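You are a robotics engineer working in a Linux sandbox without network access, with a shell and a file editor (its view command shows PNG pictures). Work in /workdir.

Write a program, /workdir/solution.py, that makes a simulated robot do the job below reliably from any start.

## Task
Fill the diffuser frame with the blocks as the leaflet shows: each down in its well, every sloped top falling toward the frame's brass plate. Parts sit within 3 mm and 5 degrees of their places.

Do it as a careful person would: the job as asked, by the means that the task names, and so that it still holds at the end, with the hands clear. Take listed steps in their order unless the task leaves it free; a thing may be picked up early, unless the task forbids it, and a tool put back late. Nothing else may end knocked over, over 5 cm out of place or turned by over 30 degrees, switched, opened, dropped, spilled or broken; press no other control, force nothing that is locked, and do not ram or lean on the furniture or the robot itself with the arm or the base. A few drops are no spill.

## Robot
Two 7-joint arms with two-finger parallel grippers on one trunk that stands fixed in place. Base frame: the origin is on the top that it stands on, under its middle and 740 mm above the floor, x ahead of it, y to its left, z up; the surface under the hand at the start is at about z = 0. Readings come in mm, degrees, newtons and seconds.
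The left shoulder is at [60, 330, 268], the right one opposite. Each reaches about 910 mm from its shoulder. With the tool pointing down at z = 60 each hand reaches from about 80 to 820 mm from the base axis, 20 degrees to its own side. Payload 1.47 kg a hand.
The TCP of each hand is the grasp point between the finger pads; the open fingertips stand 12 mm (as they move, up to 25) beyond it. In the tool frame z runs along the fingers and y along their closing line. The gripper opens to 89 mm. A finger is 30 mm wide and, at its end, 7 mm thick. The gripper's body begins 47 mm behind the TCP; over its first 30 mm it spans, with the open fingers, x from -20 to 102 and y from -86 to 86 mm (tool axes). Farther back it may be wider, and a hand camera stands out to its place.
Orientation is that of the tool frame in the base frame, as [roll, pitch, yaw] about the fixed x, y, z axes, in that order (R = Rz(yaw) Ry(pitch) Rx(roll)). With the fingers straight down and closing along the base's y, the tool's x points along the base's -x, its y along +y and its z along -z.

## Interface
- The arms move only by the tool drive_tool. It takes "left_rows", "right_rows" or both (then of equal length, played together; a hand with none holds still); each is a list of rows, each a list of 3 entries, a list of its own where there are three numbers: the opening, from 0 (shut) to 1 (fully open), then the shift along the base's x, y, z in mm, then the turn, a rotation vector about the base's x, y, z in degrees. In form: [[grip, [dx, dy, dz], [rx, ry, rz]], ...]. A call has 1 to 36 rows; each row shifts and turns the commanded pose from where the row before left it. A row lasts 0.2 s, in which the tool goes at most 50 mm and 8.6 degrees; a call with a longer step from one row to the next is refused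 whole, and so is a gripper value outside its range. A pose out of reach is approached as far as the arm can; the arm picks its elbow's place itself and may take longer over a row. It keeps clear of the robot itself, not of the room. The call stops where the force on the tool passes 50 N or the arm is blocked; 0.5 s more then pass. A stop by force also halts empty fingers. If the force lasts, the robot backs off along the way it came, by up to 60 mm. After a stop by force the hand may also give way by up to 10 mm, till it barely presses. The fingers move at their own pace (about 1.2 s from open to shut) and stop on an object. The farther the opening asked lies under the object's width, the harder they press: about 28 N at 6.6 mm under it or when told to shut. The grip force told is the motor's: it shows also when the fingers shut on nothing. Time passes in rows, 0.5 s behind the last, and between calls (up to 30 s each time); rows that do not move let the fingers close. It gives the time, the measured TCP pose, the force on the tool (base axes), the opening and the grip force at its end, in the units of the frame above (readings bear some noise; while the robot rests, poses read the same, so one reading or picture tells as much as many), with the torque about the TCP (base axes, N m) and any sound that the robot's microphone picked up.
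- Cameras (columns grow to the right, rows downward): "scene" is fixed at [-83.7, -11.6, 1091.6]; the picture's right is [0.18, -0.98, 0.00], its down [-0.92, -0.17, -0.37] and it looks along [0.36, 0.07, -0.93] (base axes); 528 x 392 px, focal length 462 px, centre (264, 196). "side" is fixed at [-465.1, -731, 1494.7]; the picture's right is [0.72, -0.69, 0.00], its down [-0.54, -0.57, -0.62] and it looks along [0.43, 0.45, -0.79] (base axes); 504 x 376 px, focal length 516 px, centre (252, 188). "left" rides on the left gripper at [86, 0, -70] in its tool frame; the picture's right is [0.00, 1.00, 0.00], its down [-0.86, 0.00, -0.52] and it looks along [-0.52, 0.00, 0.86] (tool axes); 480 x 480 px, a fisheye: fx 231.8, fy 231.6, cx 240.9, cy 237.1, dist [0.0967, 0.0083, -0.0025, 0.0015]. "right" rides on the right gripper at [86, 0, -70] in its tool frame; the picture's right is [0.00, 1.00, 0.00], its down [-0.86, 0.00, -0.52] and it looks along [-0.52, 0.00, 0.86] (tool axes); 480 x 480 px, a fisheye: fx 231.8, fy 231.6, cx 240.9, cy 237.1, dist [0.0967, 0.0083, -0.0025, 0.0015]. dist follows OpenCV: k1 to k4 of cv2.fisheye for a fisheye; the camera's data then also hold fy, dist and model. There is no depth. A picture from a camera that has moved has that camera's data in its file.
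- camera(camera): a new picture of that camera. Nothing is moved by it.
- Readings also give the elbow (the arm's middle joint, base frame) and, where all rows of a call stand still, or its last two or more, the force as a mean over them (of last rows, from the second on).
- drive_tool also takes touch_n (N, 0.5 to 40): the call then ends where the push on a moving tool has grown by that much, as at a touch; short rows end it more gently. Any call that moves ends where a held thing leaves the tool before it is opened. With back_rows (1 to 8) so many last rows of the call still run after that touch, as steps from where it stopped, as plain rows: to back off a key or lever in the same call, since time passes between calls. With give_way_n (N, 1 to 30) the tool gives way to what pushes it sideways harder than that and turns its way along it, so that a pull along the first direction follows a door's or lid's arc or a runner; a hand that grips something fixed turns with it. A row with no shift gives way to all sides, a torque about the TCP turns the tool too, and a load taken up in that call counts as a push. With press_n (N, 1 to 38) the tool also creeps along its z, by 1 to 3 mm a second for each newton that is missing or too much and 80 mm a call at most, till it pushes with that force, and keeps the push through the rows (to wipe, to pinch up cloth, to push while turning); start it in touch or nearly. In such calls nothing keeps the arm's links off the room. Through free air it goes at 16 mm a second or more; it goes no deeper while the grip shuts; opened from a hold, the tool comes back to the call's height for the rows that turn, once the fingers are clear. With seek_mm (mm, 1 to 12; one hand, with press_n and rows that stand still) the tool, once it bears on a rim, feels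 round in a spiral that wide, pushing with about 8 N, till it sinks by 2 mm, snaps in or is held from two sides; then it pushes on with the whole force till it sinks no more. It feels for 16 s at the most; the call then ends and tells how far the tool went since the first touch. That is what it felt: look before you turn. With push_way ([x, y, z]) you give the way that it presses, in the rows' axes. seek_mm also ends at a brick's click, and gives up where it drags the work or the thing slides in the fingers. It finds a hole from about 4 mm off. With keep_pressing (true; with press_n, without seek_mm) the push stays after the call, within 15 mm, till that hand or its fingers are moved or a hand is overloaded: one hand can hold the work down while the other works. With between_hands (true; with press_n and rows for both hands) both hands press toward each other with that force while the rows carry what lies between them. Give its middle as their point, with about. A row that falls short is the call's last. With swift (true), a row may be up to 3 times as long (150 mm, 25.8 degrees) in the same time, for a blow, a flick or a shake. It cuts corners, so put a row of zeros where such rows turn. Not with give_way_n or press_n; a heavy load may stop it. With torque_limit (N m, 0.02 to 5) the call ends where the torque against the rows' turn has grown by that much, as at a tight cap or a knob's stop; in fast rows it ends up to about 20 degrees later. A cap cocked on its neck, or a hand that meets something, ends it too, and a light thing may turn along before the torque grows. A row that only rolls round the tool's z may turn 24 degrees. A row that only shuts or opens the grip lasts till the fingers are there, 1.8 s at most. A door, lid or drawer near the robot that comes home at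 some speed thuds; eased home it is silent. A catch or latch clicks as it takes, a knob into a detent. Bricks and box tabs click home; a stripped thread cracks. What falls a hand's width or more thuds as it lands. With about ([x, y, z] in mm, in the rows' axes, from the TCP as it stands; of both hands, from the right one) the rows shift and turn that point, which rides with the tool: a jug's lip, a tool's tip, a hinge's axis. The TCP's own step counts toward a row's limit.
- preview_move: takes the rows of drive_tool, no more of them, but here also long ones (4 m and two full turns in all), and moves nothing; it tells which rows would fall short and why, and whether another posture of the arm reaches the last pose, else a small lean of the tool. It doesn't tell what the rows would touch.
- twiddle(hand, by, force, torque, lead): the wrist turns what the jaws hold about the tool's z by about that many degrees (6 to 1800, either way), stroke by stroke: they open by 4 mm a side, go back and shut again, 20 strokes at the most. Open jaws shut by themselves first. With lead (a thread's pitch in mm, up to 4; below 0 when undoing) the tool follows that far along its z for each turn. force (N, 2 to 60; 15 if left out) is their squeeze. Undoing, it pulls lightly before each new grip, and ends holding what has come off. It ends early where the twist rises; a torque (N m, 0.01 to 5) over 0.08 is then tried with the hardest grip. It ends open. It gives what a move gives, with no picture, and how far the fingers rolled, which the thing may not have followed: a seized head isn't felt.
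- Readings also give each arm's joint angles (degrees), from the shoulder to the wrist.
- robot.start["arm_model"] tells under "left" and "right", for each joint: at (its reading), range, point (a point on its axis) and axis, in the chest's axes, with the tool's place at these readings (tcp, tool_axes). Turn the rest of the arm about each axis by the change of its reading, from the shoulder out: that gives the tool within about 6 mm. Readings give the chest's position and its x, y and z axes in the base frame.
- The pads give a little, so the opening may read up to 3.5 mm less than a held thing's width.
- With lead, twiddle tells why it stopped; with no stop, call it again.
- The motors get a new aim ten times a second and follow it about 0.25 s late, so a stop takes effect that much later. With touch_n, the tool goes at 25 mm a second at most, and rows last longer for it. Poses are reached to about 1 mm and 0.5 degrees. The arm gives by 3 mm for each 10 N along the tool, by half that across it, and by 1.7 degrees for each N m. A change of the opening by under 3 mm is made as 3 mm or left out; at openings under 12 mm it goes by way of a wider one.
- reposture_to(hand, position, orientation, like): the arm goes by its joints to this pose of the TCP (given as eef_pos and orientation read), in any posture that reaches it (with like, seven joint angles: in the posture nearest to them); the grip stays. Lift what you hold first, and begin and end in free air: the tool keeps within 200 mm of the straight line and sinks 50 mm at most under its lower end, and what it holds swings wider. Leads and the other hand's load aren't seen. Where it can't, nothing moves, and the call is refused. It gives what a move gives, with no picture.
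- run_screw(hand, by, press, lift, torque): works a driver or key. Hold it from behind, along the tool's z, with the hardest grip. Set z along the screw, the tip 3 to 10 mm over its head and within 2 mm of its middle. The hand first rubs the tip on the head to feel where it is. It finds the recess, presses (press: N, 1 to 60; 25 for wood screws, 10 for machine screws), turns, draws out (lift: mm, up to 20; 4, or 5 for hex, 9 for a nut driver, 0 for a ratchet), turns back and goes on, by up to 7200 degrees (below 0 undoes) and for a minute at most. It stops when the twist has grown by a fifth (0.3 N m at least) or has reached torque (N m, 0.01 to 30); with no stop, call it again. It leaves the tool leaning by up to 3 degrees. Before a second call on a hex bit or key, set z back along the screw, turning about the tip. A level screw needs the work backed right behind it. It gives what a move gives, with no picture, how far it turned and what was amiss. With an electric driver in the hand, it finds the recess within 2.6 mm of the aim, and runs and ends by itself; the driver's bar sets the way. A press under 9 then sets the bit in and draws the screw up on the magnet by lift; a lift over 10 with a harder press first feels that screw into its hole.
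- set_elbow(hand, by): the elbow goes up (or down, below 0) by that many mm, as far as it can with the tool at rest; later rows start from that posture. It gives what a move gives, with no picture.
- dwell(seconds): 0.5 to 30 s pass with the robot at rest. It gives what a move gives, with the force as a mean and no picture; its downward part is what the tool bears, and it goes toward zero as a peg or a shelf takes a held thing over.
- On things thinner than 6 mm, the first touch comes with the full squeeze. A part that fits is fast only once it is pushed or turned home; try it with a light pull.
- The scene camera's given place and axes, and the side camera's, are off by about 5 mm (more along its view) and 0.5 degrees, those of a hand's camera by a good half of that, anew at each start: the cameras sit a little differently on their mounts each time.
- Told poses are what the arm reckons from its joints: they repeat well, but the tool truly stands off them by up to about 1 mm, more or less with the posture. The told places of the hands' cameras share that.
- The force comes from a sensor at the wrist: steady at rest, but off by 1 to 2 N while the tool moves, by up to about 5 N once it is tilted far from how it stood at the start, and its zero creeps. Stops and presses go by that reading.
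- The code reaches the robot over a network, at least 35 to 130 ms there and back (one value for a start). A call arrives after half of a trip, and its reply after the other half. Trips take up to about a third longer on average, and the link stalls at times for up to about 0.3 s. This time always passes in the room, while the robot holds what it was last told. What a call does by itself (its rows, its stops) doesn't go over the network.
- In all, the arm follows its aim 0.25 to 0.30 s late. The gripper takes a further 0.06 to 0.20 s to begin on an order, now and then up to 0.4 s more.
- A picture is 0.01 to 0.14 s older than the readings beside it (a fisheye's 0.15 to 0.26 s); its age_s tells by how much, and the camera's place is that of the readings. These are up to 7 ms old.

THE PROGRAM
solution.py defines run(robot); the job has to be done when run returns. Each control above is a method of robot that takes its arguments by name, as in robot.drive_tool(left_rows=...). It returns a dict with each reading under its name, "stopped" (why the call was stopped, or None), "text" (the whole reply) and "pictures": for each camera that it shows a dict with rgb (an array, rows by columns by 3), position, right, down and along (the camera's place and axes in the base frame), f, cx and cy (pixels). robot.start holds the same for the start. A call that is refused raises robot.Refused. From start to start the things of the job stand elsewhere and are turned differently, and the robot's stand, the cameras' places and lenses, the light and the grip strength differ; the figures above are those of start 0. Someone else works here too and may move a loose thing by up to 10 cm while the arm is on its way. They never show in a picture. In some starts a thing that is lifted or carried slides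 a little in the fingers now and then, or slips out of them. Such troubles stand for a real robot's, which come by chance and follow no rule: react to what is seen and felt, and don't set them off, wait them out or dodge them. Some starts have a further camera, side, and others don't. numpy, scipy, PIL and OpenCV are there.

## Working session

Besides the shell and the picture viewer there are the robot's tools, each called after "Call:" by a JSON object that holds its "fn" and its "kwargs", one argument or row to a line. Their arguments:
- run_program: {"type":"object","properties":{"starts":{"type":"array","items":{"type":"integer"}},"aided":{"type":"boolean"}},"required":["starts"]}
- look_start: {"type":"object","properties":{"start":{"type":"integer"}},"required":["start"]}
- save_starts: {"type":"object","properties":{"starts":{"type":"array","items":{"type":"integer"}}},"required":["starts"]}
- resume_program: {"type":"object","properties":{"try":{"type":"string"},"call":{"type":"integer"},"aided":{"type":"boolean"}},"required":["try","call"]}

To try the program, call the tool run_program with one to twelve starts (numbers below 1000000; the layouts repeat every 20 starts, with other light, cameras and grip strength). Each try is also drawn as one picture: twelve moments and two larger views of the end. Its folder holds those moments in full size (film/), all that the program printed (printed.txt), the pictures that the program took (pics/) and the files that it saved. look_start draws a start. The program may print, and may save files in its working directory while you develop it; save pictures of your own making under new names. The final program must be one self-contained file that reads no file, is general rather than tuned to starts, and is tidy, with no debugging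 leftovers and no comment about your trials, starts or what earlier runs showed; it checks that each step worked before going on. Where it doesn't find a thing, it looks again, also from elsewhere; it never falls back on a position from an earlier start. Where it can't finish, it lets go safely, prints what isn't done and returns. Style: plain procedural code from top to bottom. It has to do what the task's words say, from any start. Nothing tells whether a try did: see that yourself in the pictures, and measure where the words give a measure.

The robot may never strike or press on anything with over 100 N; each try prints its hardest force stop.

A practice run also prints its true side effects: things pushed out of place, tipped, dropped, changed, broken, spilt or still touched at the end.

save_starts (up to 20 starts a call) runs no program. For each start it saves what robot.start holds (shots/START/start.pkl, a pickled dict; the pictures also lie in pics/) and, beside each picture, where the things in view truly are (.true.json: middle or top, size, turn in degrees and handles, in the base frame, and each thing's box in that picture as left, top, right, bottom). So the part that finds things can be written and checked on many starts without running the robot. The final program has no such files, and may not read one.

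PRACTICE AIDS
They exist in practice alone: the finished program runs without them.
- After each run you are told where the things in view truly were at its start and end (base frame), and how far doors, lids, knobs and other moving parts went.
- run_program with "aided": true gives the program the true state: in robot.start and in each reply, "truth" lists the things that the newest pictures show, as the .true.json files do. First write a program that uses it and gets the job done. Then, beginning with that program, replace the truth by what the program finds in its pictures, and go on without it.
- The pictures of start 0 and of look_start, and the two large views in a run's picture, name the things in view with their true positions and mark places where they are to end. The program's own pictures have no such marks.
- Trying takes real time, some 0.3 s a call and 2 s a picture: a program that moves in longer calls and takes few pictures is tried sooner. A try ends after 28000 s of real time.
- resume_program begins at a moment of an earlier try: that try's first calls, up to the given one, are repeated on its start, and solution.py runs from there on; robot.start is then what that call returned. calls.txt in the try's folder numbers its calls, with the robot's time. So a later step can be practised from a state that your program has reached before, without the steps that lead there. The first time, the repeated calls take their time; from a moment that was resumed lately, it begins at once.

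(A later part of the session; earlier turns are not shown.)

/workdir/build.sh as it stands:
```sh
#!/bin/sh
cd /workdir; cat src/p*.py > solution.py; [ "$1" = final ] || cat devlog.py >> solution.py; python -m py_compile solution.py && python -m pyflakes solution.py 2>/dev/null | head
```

```bash
cd /workdir && ./build.sh && ls && wc -l src/* && cat src/p0_head.py src/p1_geom.py src/p2_motion.py
```

```text
__pycache__
build.sh
carve.py
colplot.py
colstats.py
dev.py
devlog.py
exp1.py
harness.py
kin0.py
lg.sh
lib0.py
mont.py
ov.py
pics
room.py
runs
shots
show_starts.py
solution.py
src
start0
sub.py
survey_exp.py
t_cal.py
t_dbg.py
t_find.py
t_geom.py
t_geom2.py
t_geom3.py
t_grip.py
t_grip2.py
t_leaf.py
t_mat.py
t_mat2.py
t_plan.py
t_self.py
t_zoom.py
   55 src/p0_head.py
  314 src/p1_geom.py
  194 src/p2_motion.py
  280 src/p3_views.py
  276 src/p4_find.py
  275 src/p5_plan.py
  335 src/p6_job.py
 1729 total
"""Fills the diffuser frame with its blocks as the leaflet shows.

Lengths are in mm, poses are 4x4 matrices in the base frame, joint angles are in radians.
A block's own frame stands in the middle of its foot, with +y toward the high side of its top.
The diffuser frame's own frame lies in the middle of its underside, with the brass plate at -y.
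So a block sits right when it is turned like the frame.
"""
import itertools

import cv2
import numpy as np
from scipy import ndimage
from scipy.sparse.csgraph import shortest_path
from scipy.spatial.transform import Rotation

HANDS = ("left", "right")

# The kit. The colours are in the order of the leaflet's steps.
COLOURS = ("white", "yellow", "red", "blue")
COUNT = {"white": 5, "yellow": 4, "red": 3, "blue": 3}
HEIGHT = {"white": 40.0, "yellow": 65.0, "red": 90.0, "blue": 115.0}   # at the middle of the top
HALF = 20.0                 # half a block's width
SLOPE = 0.287               # of a block's top
ROWS, COLUMNS, PITCH = 3, 5, 45.2
FRAME_SIZE = np.array([254.0, 163.6, 28.0])
WELL_FLOOR = 12.0           # above the frame's underside
MAT_SIZE = np.array([310.0, 838.0, 8.0])

# The leaflet leans on a stand. Its own frame lies in the middle of its lower edge, with +y away
# from the reader. Its panel "from above" shows the wells' colours, with the plate at the bottom.
LEAFLET_SIZE, LEAFLET_LEAN = np.array([420.0, 193.0, 265.0]), 60.0
PANEL_MIDDLE, PANEL_PITCH = np.array([126.0, 69.3]), 24.6

# The furniture, as boxes (low corner, high corner) about the middle of the mat.
DESK = ((-421, -481, -40), (369, 535, 0))
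WALLS = (((-285, 530, -40), (400, 700, 1500)),
         ((364, -1500, -800), (500, 700, 1500)),
         ((45, -248, 635), (400, 700, 900)))

TRAVEL_Z = 150.0            # hands travel above this height, clear of any block
CARRY_Z = 185.0             # and above this with a block, which may slide down in the fingers
FULL_OPENING = 89.0
NEUTRAL = np.array([93.0, 88.0, 85.0])      # how a camera shows the mat, till that is measured

now = {}                    # the newest readings
arms = {}                   # per hand: the arm's model, its opening, what it holds
mounts = {}                 # per hand camera: how it truly sits, seen from its told pose
neutrals = {}               # per camera: how it shows the grey mat
world = {}                  # what has been found: mat, frame, leaflet, plan, blocks, failed grasps


class Trouble(Exception):
    """A step did not work."""


# ---------------------------------------------------------------- poses

def pose(position=(0, 0, 0), turn=(0, 0, 0)):
    """A pose, or a stack of them, from positions and rotation vectors in radians."""
    position, turn = np.broadcast_arrays(np.asarray(position, float), np.asarray(turn, float))
    result = np.tile(np.eye(4), position.shape[:-1] + (1, 1))
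    matrices = Rotation.from_rotvec(turn.reshape(-1, 3).copy()).as_matrix()
    result[..., :3, :3] = matrices.reshape(position.shape[:-1] + (3, 3))
    result[..., :3, 3] = position
    return result


def turned(axis, degrees):
    return pose(turn=np.radians(np.multiply.outer(degrees, np.eye(3)["xyz".index(axis)])))


def raised(poses, by):
    return pose(np.multiply.outer(by, [0, 0, 1.0])) @ poses


def carry(poses, points):
    """Points (..., n, 3), given in the poses' own frames, in the outer frame."""
    return points @ np.swapaxes(poses[..., :3, :3], -1, -2) + poses[..., None, :3, 3]


def turn_between(start, end):
    """The rotation vector, in base axes, that turns one pose like the other."""
    matrices = end[..., :3, :3] @ np.swapaxes(start[..., :3, :3], -1, -2)
    return Rotation.from_matrix(matrices.reshape(-1, 3, 3)).as_rotvec().reshape(matrices.shape[:-1])


def between(start, end, part):
    result = pose(turn=part * turn_between(start, end)) @ start
    result[..., :3, 3] = (1 - part) * start[..., :3, 3] + part * end[..., :3, 3]
    return result


def length(vectors):
    return np.linalg.norm(vectors, axis=-1)


def tilt(poses):
    """How far the poses' z is from upright, in degrees."""
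    return np.degrees(np.arccos(np.clip(poses[..., 2, 2], -1, 1)))


def pointing_down(position, yaw, lean=0.0):
    """A tool pose; its camera stands out toward the yaw, and a lean tips the fingers that way."""
    return pose(position) @ turned("z", yaw) @ turned("y", -np.asarray(lean)) @ turned("x", 180)


# ---------------------------------------------------------------- shapes

# A solid is convex, with six faces. Corner k has bits (x, y, z) = (4, 2, 1); face 2a + s lies
# on side s of axis a.
CORNER_BITS = np.array(list(itertools.product((0, 1), repeat=3)))
FACE_CORNERS = np.array([np.flatnonzero(CORNER_BITS[:, axis] == side)
                         for axis in range(3) for side in (0, 1)])


def box_corners(low, high):
    return np.where(CORNER_BITS, high, low).astype(float)


def block_corners(colour):
    corners = box_corners((-HALF, -HALF, 0), (HALF, HALF, HEIGHT[colour]))
    corners[:, 2] += CORNER_BITS[:, 2] * SLOPE * corners[:, 1]
    return corners


def solid(corners):
    faces = corners[FACE_CORNERS]
    normals = np.cross(faces[:, 1] - faces[:, 0], faces[:, 2] - faces[:, 0])
    normals *= (np.sign(np.sum(normals * (faces[:, 0] - corners.mean(0)), 1)) / length(normals))[:, None]
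    return {"corners": corners, "normals": normals, "offsets": np.sum(normals * faces[:, 0], 1)}


def block_solid(block):
    return solid(carry(block["pose"], block_corners(block["colour"])))


def frame_solid(frame):
    return solid(carry(frame, box_corners(FRAME_SIZE * (-0.5, -0.5, 0), FRAME_SIZE * (0.5, 0.5, 1))))


MAT_CORNERS = box_corners(MAT_SIZE * (-0.5, -0.5, -1), MAT_SIZE * (0.5, 0.5, 0))


def mat_solid():
    return solid(carry(world["mat"], MAT_CORNERS))


def leaflet_solid():
    """Until the leaflet is found, the whole strip behind the mat counts as taken."""
    margin = np.array([8, 8, 5] if "leaflet" in world else [150, 25, 5])
    corners = box_corners(LEAFLET_SIZE * (-0.5, 0, 0) - margin, LEAFLET_SIZE * (0.5, 1, 1) + margin)
    corners[[1, 5], 1] += LEAFLET_SIZE[2] / np.tan(np.radians(LEAFLET_LEAN))
    return solid(carry(world.get("leaflet", behind_mat()), corners))


def behind_mat():
    return world["mat"] @ pose((MAT_SIZE[0] / 2, 0, -MAT_SIZE[2])) @ turned("z", -90)


def furniture_solid(low, high):
    return solid(carry(raised(world["mat"], -MAT_SIZE[2]), box_corners(low, high)))


def distance_to(shape, points):
    """Distance of points from a solid; below zero inside it."""
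    beyond = points @ shape["normals"].T - shape["offsets"]
    return length(np.maximum(beyond, 0)) + np.minimum(beyond.max(-1), 0)


def beads(start, end, radius, spacing):
    """Spheres (x, y, z, radius) in a row."""
    count = int(np.ceil(length(np.subtract(end, start)) / spacing)) + 1
    return np.c_[np.linspace(start, end, count), np.full(count, float(radius))]


def block_spheres(colour):
    spheres = []
    for x, y in itertools.product((-15, 0, 15), repeat=2):
        spheres.append(beads((x, y, 5), (x, y, HEIGHT[colour] + SLOPE * y - 5), 6, 16))
    return np.vstack(spheres)


def sphere_gaps(spheres, others):
    """For each set in a stack of spheres, its least distance from the other spheres."""
    a, b = spheres[..., :3], others[..., :3]
    squares = (np.sum(a * a, -1)[..., :, None] + np.sum(b * b, -1)[..., None, :]
               - 2 * a @ np.swapaxes(b, -1, -2))
    gaps = np.sqrt(np.maximum(squares, 0)) - spheres[..., :, None, 3] - others[..., None, :, 3]
    return gaps.min((-1, -2))


def solid_gaps(spheres, shapes, within=40.0):
    """For each set in a stack of spheres, its least distance from the solids, up to a bound."""
    gaps = np.full(spheres.shape[:-1], within)
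    low = spheres[..., :3] - spheres[..., 3:] - within
    high = spheres[..., :3] + spheres[..., 3:] + within
    for shape in shapes:
        near = (low[..., 2] < shape["corners"][:, 2].max()) & (high[..., 2] > shape["corners"][:, 2].min())
        for axis in (0, 1):
            near &= low[..., axis] < shape["corners"][:, axis].max()
            near &= high[..., axis] > shape["corners"][:, axis].min()
        close = spheres[near]
        gaps[near] = np.minimum(gaps[near], distance_to(shape, close[:, :3]) - close[:, 3])
    return gaps.min(-1)


def carry_spheres(poses, spheres):
    centres = carry(poses, spheres[:, :3])
    return np.concatenate([centres, np.broadcast_to(spheres[:, 3:], centres.shape[:-1] + (1,))], -1)


# ---------------------------------------------------------------- the robot's body

# The right arm's links with all joints at zero, about its foot: (link, from, to, radius).
# The left arm is its mirror image.
LINK_CAPSULES = (
    (0, (0, 0, 25), (0, 0, 155), 47), (0, (-70, 0, 38), (-70, 0, 38), 26),
    (1, (0, 0, 185), (0, 0, 268), 47), (1, (0, -8, 268), (0, 62, 268), 49),
    (2, (0, 70, 268), (0, 70, 385), 47), (2, (0, 40, 385), (0, 0, 385), 47),
    (2, (0, 0, 410), (0, 0, 480), 44),
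    (3, (8, 5, 495), (35, 20, 545), 44), (3, (52, -50, 561), (52, 30, 561), 44),
    (4, (52, -58, 561), (-25, -50, 640), 43), (4, (-25, -25, 645), (-25, 0, 645), 44),
    (4, (-25, 0, 670), (-25, 0, 745), 44),
    (5, (-25, -20, 775), (-25, -58, 860), 33), (5, (-25, -50, 903), (-25, 20, 903), 40),
    (6, (-45, 22, 900), (-101, 10, 890), 40), (6, (-101, 0, 915), (-101, 0, 990), 42))
POST = np.vstack([beads((0, 0, 20), (0, 0, 50), 52, 30), beads((-85, 0, 88), (45, 0, 88), 32, 25),
                  beads((-12, 0, 110), (-180, 0, 800), 26, 30)])
PALM = np.vstack([beads((0, -34, -68), (0, 34, -68), 22, 14), beads((0, -24, -92), (0, 24, -92), 30, 24),
                  beads((0, -12, -125), (0, 12, -125), 38, 24), [[-32, 0, -125, 22]],
                  [[88, 0, -74, 19], [70, 0, -92, 11], [55, 0, -106, 11]]])


def swing(opening):
    """The angle at which the fingers' links stand out."""
    return np.arcsin((opening / 2 - 9) / 55)


def fingertip(opening):
    """How far the fingertips stand beyond the TCP: they swing forward as they shut."""
    return 55 * np.cos(swing(opening)) - 30


def finger_spheres(opening):
    tip, inner, bend = fingertip(opening), opening / 2, swing(opening) + np.radians(30)
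    finger = [beads((x, inner + 3.5, tip - 3), (x, inner + 3.5, tip - 36), 4, 7) for x in (-12, -4, 4, 12)]
    for x in (-6, 6):
        finger.append([[x, inner + 6, tip - 20, 5], [x, inner + 8, tip - 30, 6], [x, inner + 11, tip - 39, 8],
                       [x, inner + 14, tip - 47, 11], [x, inner + 26, tip - 62, 12]])
        finger.append([[x / 2, 35 + reach * np.sin(bend), reach * np.cos(bend) - 91, radius]
                       for reach, radius in ((24, 11), (46, 8))])
    finger = np.vstack(finger)
    return np.vstack([finger, finger * (1, -1, 1, 1)])


def set_up_arm(robot, hand):
    model = robot.start["arm_model"][hand]
    chest = np.array(robot.start["chest position"])
    axes = np.array(model["axis"])
    tool = pose(np.array(model["tcp"]) + chest, Rotation.from_matrix(np.transpose(model["tool_axes"])).as_rotvec())
    arms[hand] = arm = {"points": np.array(model["point"]) + chest, "axes": axes / length(axes)[:, None],
                        "tool": tool, "limits": np.radians(model["range"]).T, "load": None,
                        "side": 1.0 if hand == "right" else -1.0, "opening": FULL_OPENING,
                        "rest": posture(hand)}
    _, tool, points, axes = forward(hand, -np.radians([model["at"]]))
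    arm.update(tool=tool[0], points=points[0], axes=axes[0], foot=points[0, 0] * (1, 1, 0))
    links = [[] for _ in range(7)]
    for link, start, end, radius in LINK_CAPSULES:
        links[link].append(beads(start, end, radius, 30))
    around = np.radians(np.arange(0, 360, 20))
    links[0].append(np.c_[53 * np.cos(around), 53 * np.sin(around), 0 * around + 4, 0 * around + 12])
    arm["links"] = [np.vstack(link) * (1, arm["side"], 1, 1) + np.append(arm["foot"], 0) for link in links]


def forward(hand, q):
    """For a stack of postures: the links' displacements, the tool pose, the joints' points and axes."""
    arm = arms[hand]
    link = np.tile(np.eye(4), (len(q), 1, 1))
    links, points, axes = [link], [], []
    for point, axis, angle in zip(arm["points"], arm["axes"], q.T):
        points.append(link[:, :3, :3] @ point + link[:, :3, 3])
        axes.append(link[:, :3, :3] @ axis)
        cross = np.cross(np.eye(3), axis)
        turn = np.sin(angle)[:, None, None] * cross + (1 - np.cos(angle))[:, None, None] * (cross @ cross)
        step = np.tile(np.eye(4), (len(q), 1, 1))
        step[:, :3, :3] += turn
        step[:, :3, 3] = -turn @ point
        link = link @ step
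        links.append(link)
    return links, link @ arm["tool"], np.stack(points, 1), np.stack(axes, 1)


def solve(hand, goals, q, rounds, fixed=None):
    """Postures near q that put the tool at the goals, and whether they do so within the joints' ranges."""
    for _ in range(rounds):
        _, tool, points, axes = forward(hand, q)
        error = np.concatenate([(goals[:, :3, 3] - tool[:, :3, 3]) / 300, turn_between(tool, goals)], 1)
        jacobian = np.concatenate([np.cross(axes, tool[:, None, :3, 3] - points) / 300, axes], 2)
        if fixed is not None:
            jacobian[:, fixed] = 0
        square = np.swapaxes(jacobian, 1, 2) @ jacobian + 1e-3 * np.eye(6)
        step = (jacobian @ np.linalg.solve(square, error[..., None]))[..., 0]
        q = q + step / np.maximum(1, np.abs(step).max(1, keepdims=True) / 0.5)
    if fixed is not None:
        q = (q + np.pi) % (2 * np.pi) - np.pi
        q[:, 3] %= 2 * np.pi
    low, high = arms[hand]["limits"]
    spare = np.radians([6, 6, 6, 2, 6, 6, 6])
    wrist_bent = q[:, 5] > np.radians(12)
    return q, (length(error) < 0.004) & wrist_bent & np.all((q > low + spare) & (q < high - spare), 1)


def postures(hand, goals, swivels=(0, -25, 25, -55, 55)):
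    """Elbow-up postures for the goals, one for each swivel of the upper arm: (q, which goal)."""
    which = np.repeat(np.arange(len(goals)), len(swivels))
    goals, swivel = goals[which], np.radians(np.tile(swivels, len(goals)))
    wrist = goals[:, :3, 3] - 220 * goals[:, :3, 2] - arms[hand]["foot"]
    q = np.tile(np.radians([0, -15, 0, 130, 0, 65, 0]), (len(goals), 1))
    q[:, 0] = arms[hand]["side"] * np.arctan2(wrist[:, 1], wrist[:, 0]) - swivel
    q[:, 2] = swivel
    _, tool, _, axes = forward(hand, q)
    q[:, 6] = np.sum(turn_between(tool, goals) * axes[:, 6], 1)
    q, good = solve(hand, goals, q, 16, fixed=2)
    return q[good], which[good]


def follow(hand, q, start, end):
    """The postures (steps, n, 7) along straight tool moves, and whether the arm can make them."""
    steps = 1 + int(max(length(end[:, :3, 3] - start[:, :3, 3]).max() / 20,
                        length(turn_between(start, end)).max() / 0.12))
    path, good = [q], np.ones(len(q), bool)
    for part in np.arange(1, steps + 1) / steps:
        q, reached = solve(hand, between(start, end, part), q, 4)
        good &= reached & (np.abs(q - path[-1]).max(1) < 0.35)
        path.append(q)
    return np.array(path[1:]), good


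def hand_spheres(opening, load=None):
    """The gripper, and the block that it holds, in the tool frame."""
    parts = [PALM + (0, 0, 0, 2), finger_spheres(opening)]
    if load:
        parts.append(carry_spheres(load["grip"], block_spheres(load["colour"])))
    return np.vstack(parts)


def body_spheres(hand, q, opening, load=None):
    """For a stack of postures, the spheres of links 0 to 6 and of the hand."""
    links, tool, _, _ = forward(hand, q)
    parts = [carry_spheres(link, spheres) for link, spheres in zip(links, arms[hand]["links"])]
    return parts + [carry_spheres(tool, hand_spheres(opening, load))]


def other(hand):
    return HANDS[1 - HANDS.index(hand)]


def posture(hand):
    return np.radians(now[hand + "_joint angles"])


def tool_pose(hand):
    turn = Rotation.from_euler("xyz", now[hand + "_orientation"], degrees=True)
    return pose(now[hand + "_eef_pos"], turn.as_rotvec())


def arm_spheres(hand, q):
    return np.concatenate(body_spheres(hand, q[None], arms[hand]["opening"]), 1)[0]


# ---------------------------------------------------------------- keeping clear

def room_solids(floor):
    boxes = WALLS + (((-1500, -1500, -500), (1500, 1500, floor)),)
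    return [furniture_solid(*box) for box in boxes] + [leaflet_solid()]


def block_solids(without=None):
    return [block_solid(block) for block in world["blocks"] if block is not without]


def scene_solids(without=None):
    return [frame_solid(world["frame"])] + block_solids(without)


def obstacles(without=None):
    """The solids that a hand has to keep clear of at its work."""
    return room_solids(0) + [mat_solid()] + scene_solids(without)


def travel_height(load):
    return CARRY_Z if load else TRAVEL_Z


def travel_bounds(load):
    """The solids that a hand has to keep clear of on its way."""
    return room_solids(travel_height(load) - 10)


def clearance(hand, q, opening, shapes, load=None):
    """For a stack of postures, the room to spare with the other arm at rest; below zero is too little."""
    strangers = np.vstack([POST, arm_spheres(other(hand), arms[other(hand)]["rest"]) + (0, 0, 0, 35)])
    spare = []
    for first in range(0, len(q), 100):
        parts = body_spheres(hand, q[first:first + 100], opening, load)
        trunk, moving = np.concatenate(parts[:3], 1), np.concatenate(parts[1:], 1)
        low, high = moving[..., :3].min((0, 1)) - 200, moving[..., :3].max((0, 1)) + 200
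        near = np.all((strangers[:, :3] > low) & (strangers[:, :3] < high), 1)
        near[0] = True
        spare.append(np.min([
            solid_gaps(np.concatenate(parts[2:7], 1), shapes) - 14,
            solid_gaps(parts[7], shapes) - 1,
            sphere_gaps(moving, strangers[near]) - 16,
            sphere_gaps(np.concatenate(parts[5:], 1), trunk) - 12,
            sphere_gaps(parts[7], np.concatenate(parts[3:6], 1)) - 10], 0))
    return np.concatenate(spare) if spare else np.zeros(0)


def joint_line(start, end):
    return np.linspace(start, end, 2 + int(length((end - start) * (1, 1, 1, 1, 0.7, 0.7, 0.4)) / 0.045))


def find_route(hand, goal, seed):
    """Postures to pass on the way to the goal, with straight moves of the joints between them."""
    start, arm = posture(hand), arms[hand]
    shapes = travel_bounds(arm["load"])

    def spare(q):
        return clearance(hand, q, arm["opening"], shapes, arm["load"])

    needed = min(3.0, spare(np.array([start, goal])).min() - 2)
    if spare(joint_line(start, goal)).min() > needed:
        return [goal]
    random = np.random.default_rng(seed)
    along, inward, pull, scatter = random.uniform(0, 1, (4, 800, 1))
    folded = np.radians([0, -30, 0, 125, 0, 85, 0]) + inward * np.radians([0, -30, 0, 40, 0, -10, 0])
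    nodes = start + along * (goal - start)
    nodes += np.sqrt(pull) * (folded - nodes) * (0, 1, 1, 1, 1, 1, 0)
    nodes += (0.04 + 0.4 * scatter ** 2) * random.normal(0, 1, nodes.shape) * (1, 1, 1, 1, 1, 1, 2)
    nodes = np.clip(nodes, arm["limits"][0] + 0.1, arm["limits"][1] - 0.1)
    nodes = np.vstack([start, goal, nodes[spare(nodes) > 12][:120 + 40 * seed]])
    costs = length((nodes[:, None] - nodes) * (1, 1, 1, 1, 0.6, 0.6, 0.4)) ** 1.15 + 0.4
    costs[0, 1] = costs[1, 0] = np.inf
    checked = set()
    for _ in range(200 + 100 * seed):
        total, before = shortest_path(costs, indices=1, return_predecessors=True)
        if not np.isfinite(total[0]):
            break
        route = [0]
        while route[-1] != 1:
            route.append(before[route[-1]])
        for a, b in zip(route, route[1:]):
            if (a, b) not in checked and spare(joint_line(nodes[a], nodes[b])).min() <= needed:
                costs[a, b] = costs[b, a] = np.inf
                break
            checked.add((a, b))
        else:
            return list(nodes[route[1:]])
    return None


# ---------------------------------------------------------------- moving

def read(reply):
    now.update({name: value for name, value in reply.items() if name != "pictures"})
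    return reply


def grip_value(hand):
    return 0.0 if arms[hand]["load"] else arms[hand]["opening"] / FULL_OPENING


def rows_to(hand, goal, step):
    start = tool_pose(hand)
    shift, turn = goal[:3, 3] - start[:3, 3], np.degrees(turn_between(start, goal))
    count = int(np.ceil(max(length(shift) / step, length(turn) / 6, 1)))
    return [[grip_value(hand), list(shift / count), list(turn / count)]] * count


def drive(robot, hand, goal, step=35.0, **options):
    """Moves the tool straight to the goal. Returns why it stopped short, or None."""
    rows = rows_to(hand, goal, step)
    for first in range(0, len(rows), 36):
        stopped = read(robot.drive_tool(**{hand + "_rows": rows[first:first + 36]}, **options))["stopped"]
        if stopped:
            return stopped
    return None


def set_fingers(robot, hand, opening):
    rows = [[opening / FULL_OPENING, [0, 0, 0], [0, 0, 0]]] * 2
    read(robot.drive_tool(**{hand + "_rows": rows}))
    arms[hand]["opening"] = opening or 2 * HALF


def rise(robot, hand):
    """Takes the hand and its load straight up to travelling height."""
    tool = tool_pose(hand)
    spheres = carry_spheres(tool, hand_spheres(arms[hand]["opening"], arms[hand]["load"]))
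    short = travel_height(arms[hand]["load"]) + 4 - (spheres[:, 2] - spheres[:, 3]).min()
    stopped = short > 8 and drive(robot, hand, raised(tool, short), step=20)
    if stopped:
        raise Trouble(f"the {hand} hand stopped on its way up: {stopped}")


def short_hops(hand, start, end):
    """Splits a move of the joints, so that in each hop the tool stays near the straight line."""
    places = forward(hand, np.linspace(start, end, 11))[1][:, :3, 3]
    bow = length(places - np.linspace(places[0], places[-1], 11)).max()
    sag = min(places[0, 2], places[-1, 2]) - places[:, 2].min()
    if bow < 110 and sag < 30:
        return [end]
    return short_hops(hand, start, (start + end) / 2) + short_hops(hand, (start + end) / 2, end)


def travel(robot, hand, goal):
    """Takes the arm to a posture through free air. Only one arm is away from its rest at a time."""
    if np.abs(posture(other(hand)) - arms[other(hand)]["rest"]).max() > 0.05:
        park(robot, other(hand))
    rise(robot, hand)
    for seed in range(4):
        try:
            for node in find_route(hand, goal, seed) or ():
                for hop in short_hops(hand, posture(hand), node):
                    tool = forward(hand, hop[None])[1][0]
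                    angles = Rotation.from_matrix(tool[:3, :3]).as_euler("xyz", degrees=True)
                    reply = read(robot.reposture_to(hand=hand, position=list(tool[:3, 3]),
                                                    orientation=list(angles), like=list(np.degrees(hop))))
                    if reply["stopped"]:
                        raise Trouble(f"the {hand} arm stopped on its way: {reply['stopped']}")
        except robot.Refused:
            continue
        astray = length((arm_spheres(hand, posture(hand)) - arm_spheres(hand, goal))[:, :3])
        if astray.max() < 60 and astray[-1] < 8:
            return
    raise Trouble(f"no way found for the {hand} arm")


def travel_to(robot, hand, goals):
    """Takes the tool to the first of these poses that the arm can get to."""
    arm = arms[hand]
    q, which = postures(hand, np.reshape(goals, (-1, 4, 4)))
    spare = clearance(hand, q, arm["opening"], travel_bounds(arm["load"]), arm["load"])
    cost = 3 * which + np.abs(q[:, 2]) - np.minimum(spare, 20) / 10
    usable = [index for index in np.argsort(cost) if spare[index] > 3]
    if not usable:
        raise Trouble(f"the {hand} arm can't take up that pose")
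    travel(robot, hand, q[usable[0]])


def around_foot(hand, azimuth, radius, height, lean=0.0):
    """A pose that looks back at the arm's own foot; the azimuth counts toward the robot's middle."""
    yaw = arms[hand]["side"] * np.asarray(azimuth, float)
    return pose(arms[hand]["foot"]) @ turned("z", yaw) @ pointing_down((radius, 0, height), 0, lean)


def park(robot, hand):
    """Takes an arm out of the way, to where it then rests."""
    try:
        travel_to(robot, hand, around_foot(hand, [-15, 0, 10], 230, 340))
    finally:
        arms[hand]["rest"] = posture(hand)
```

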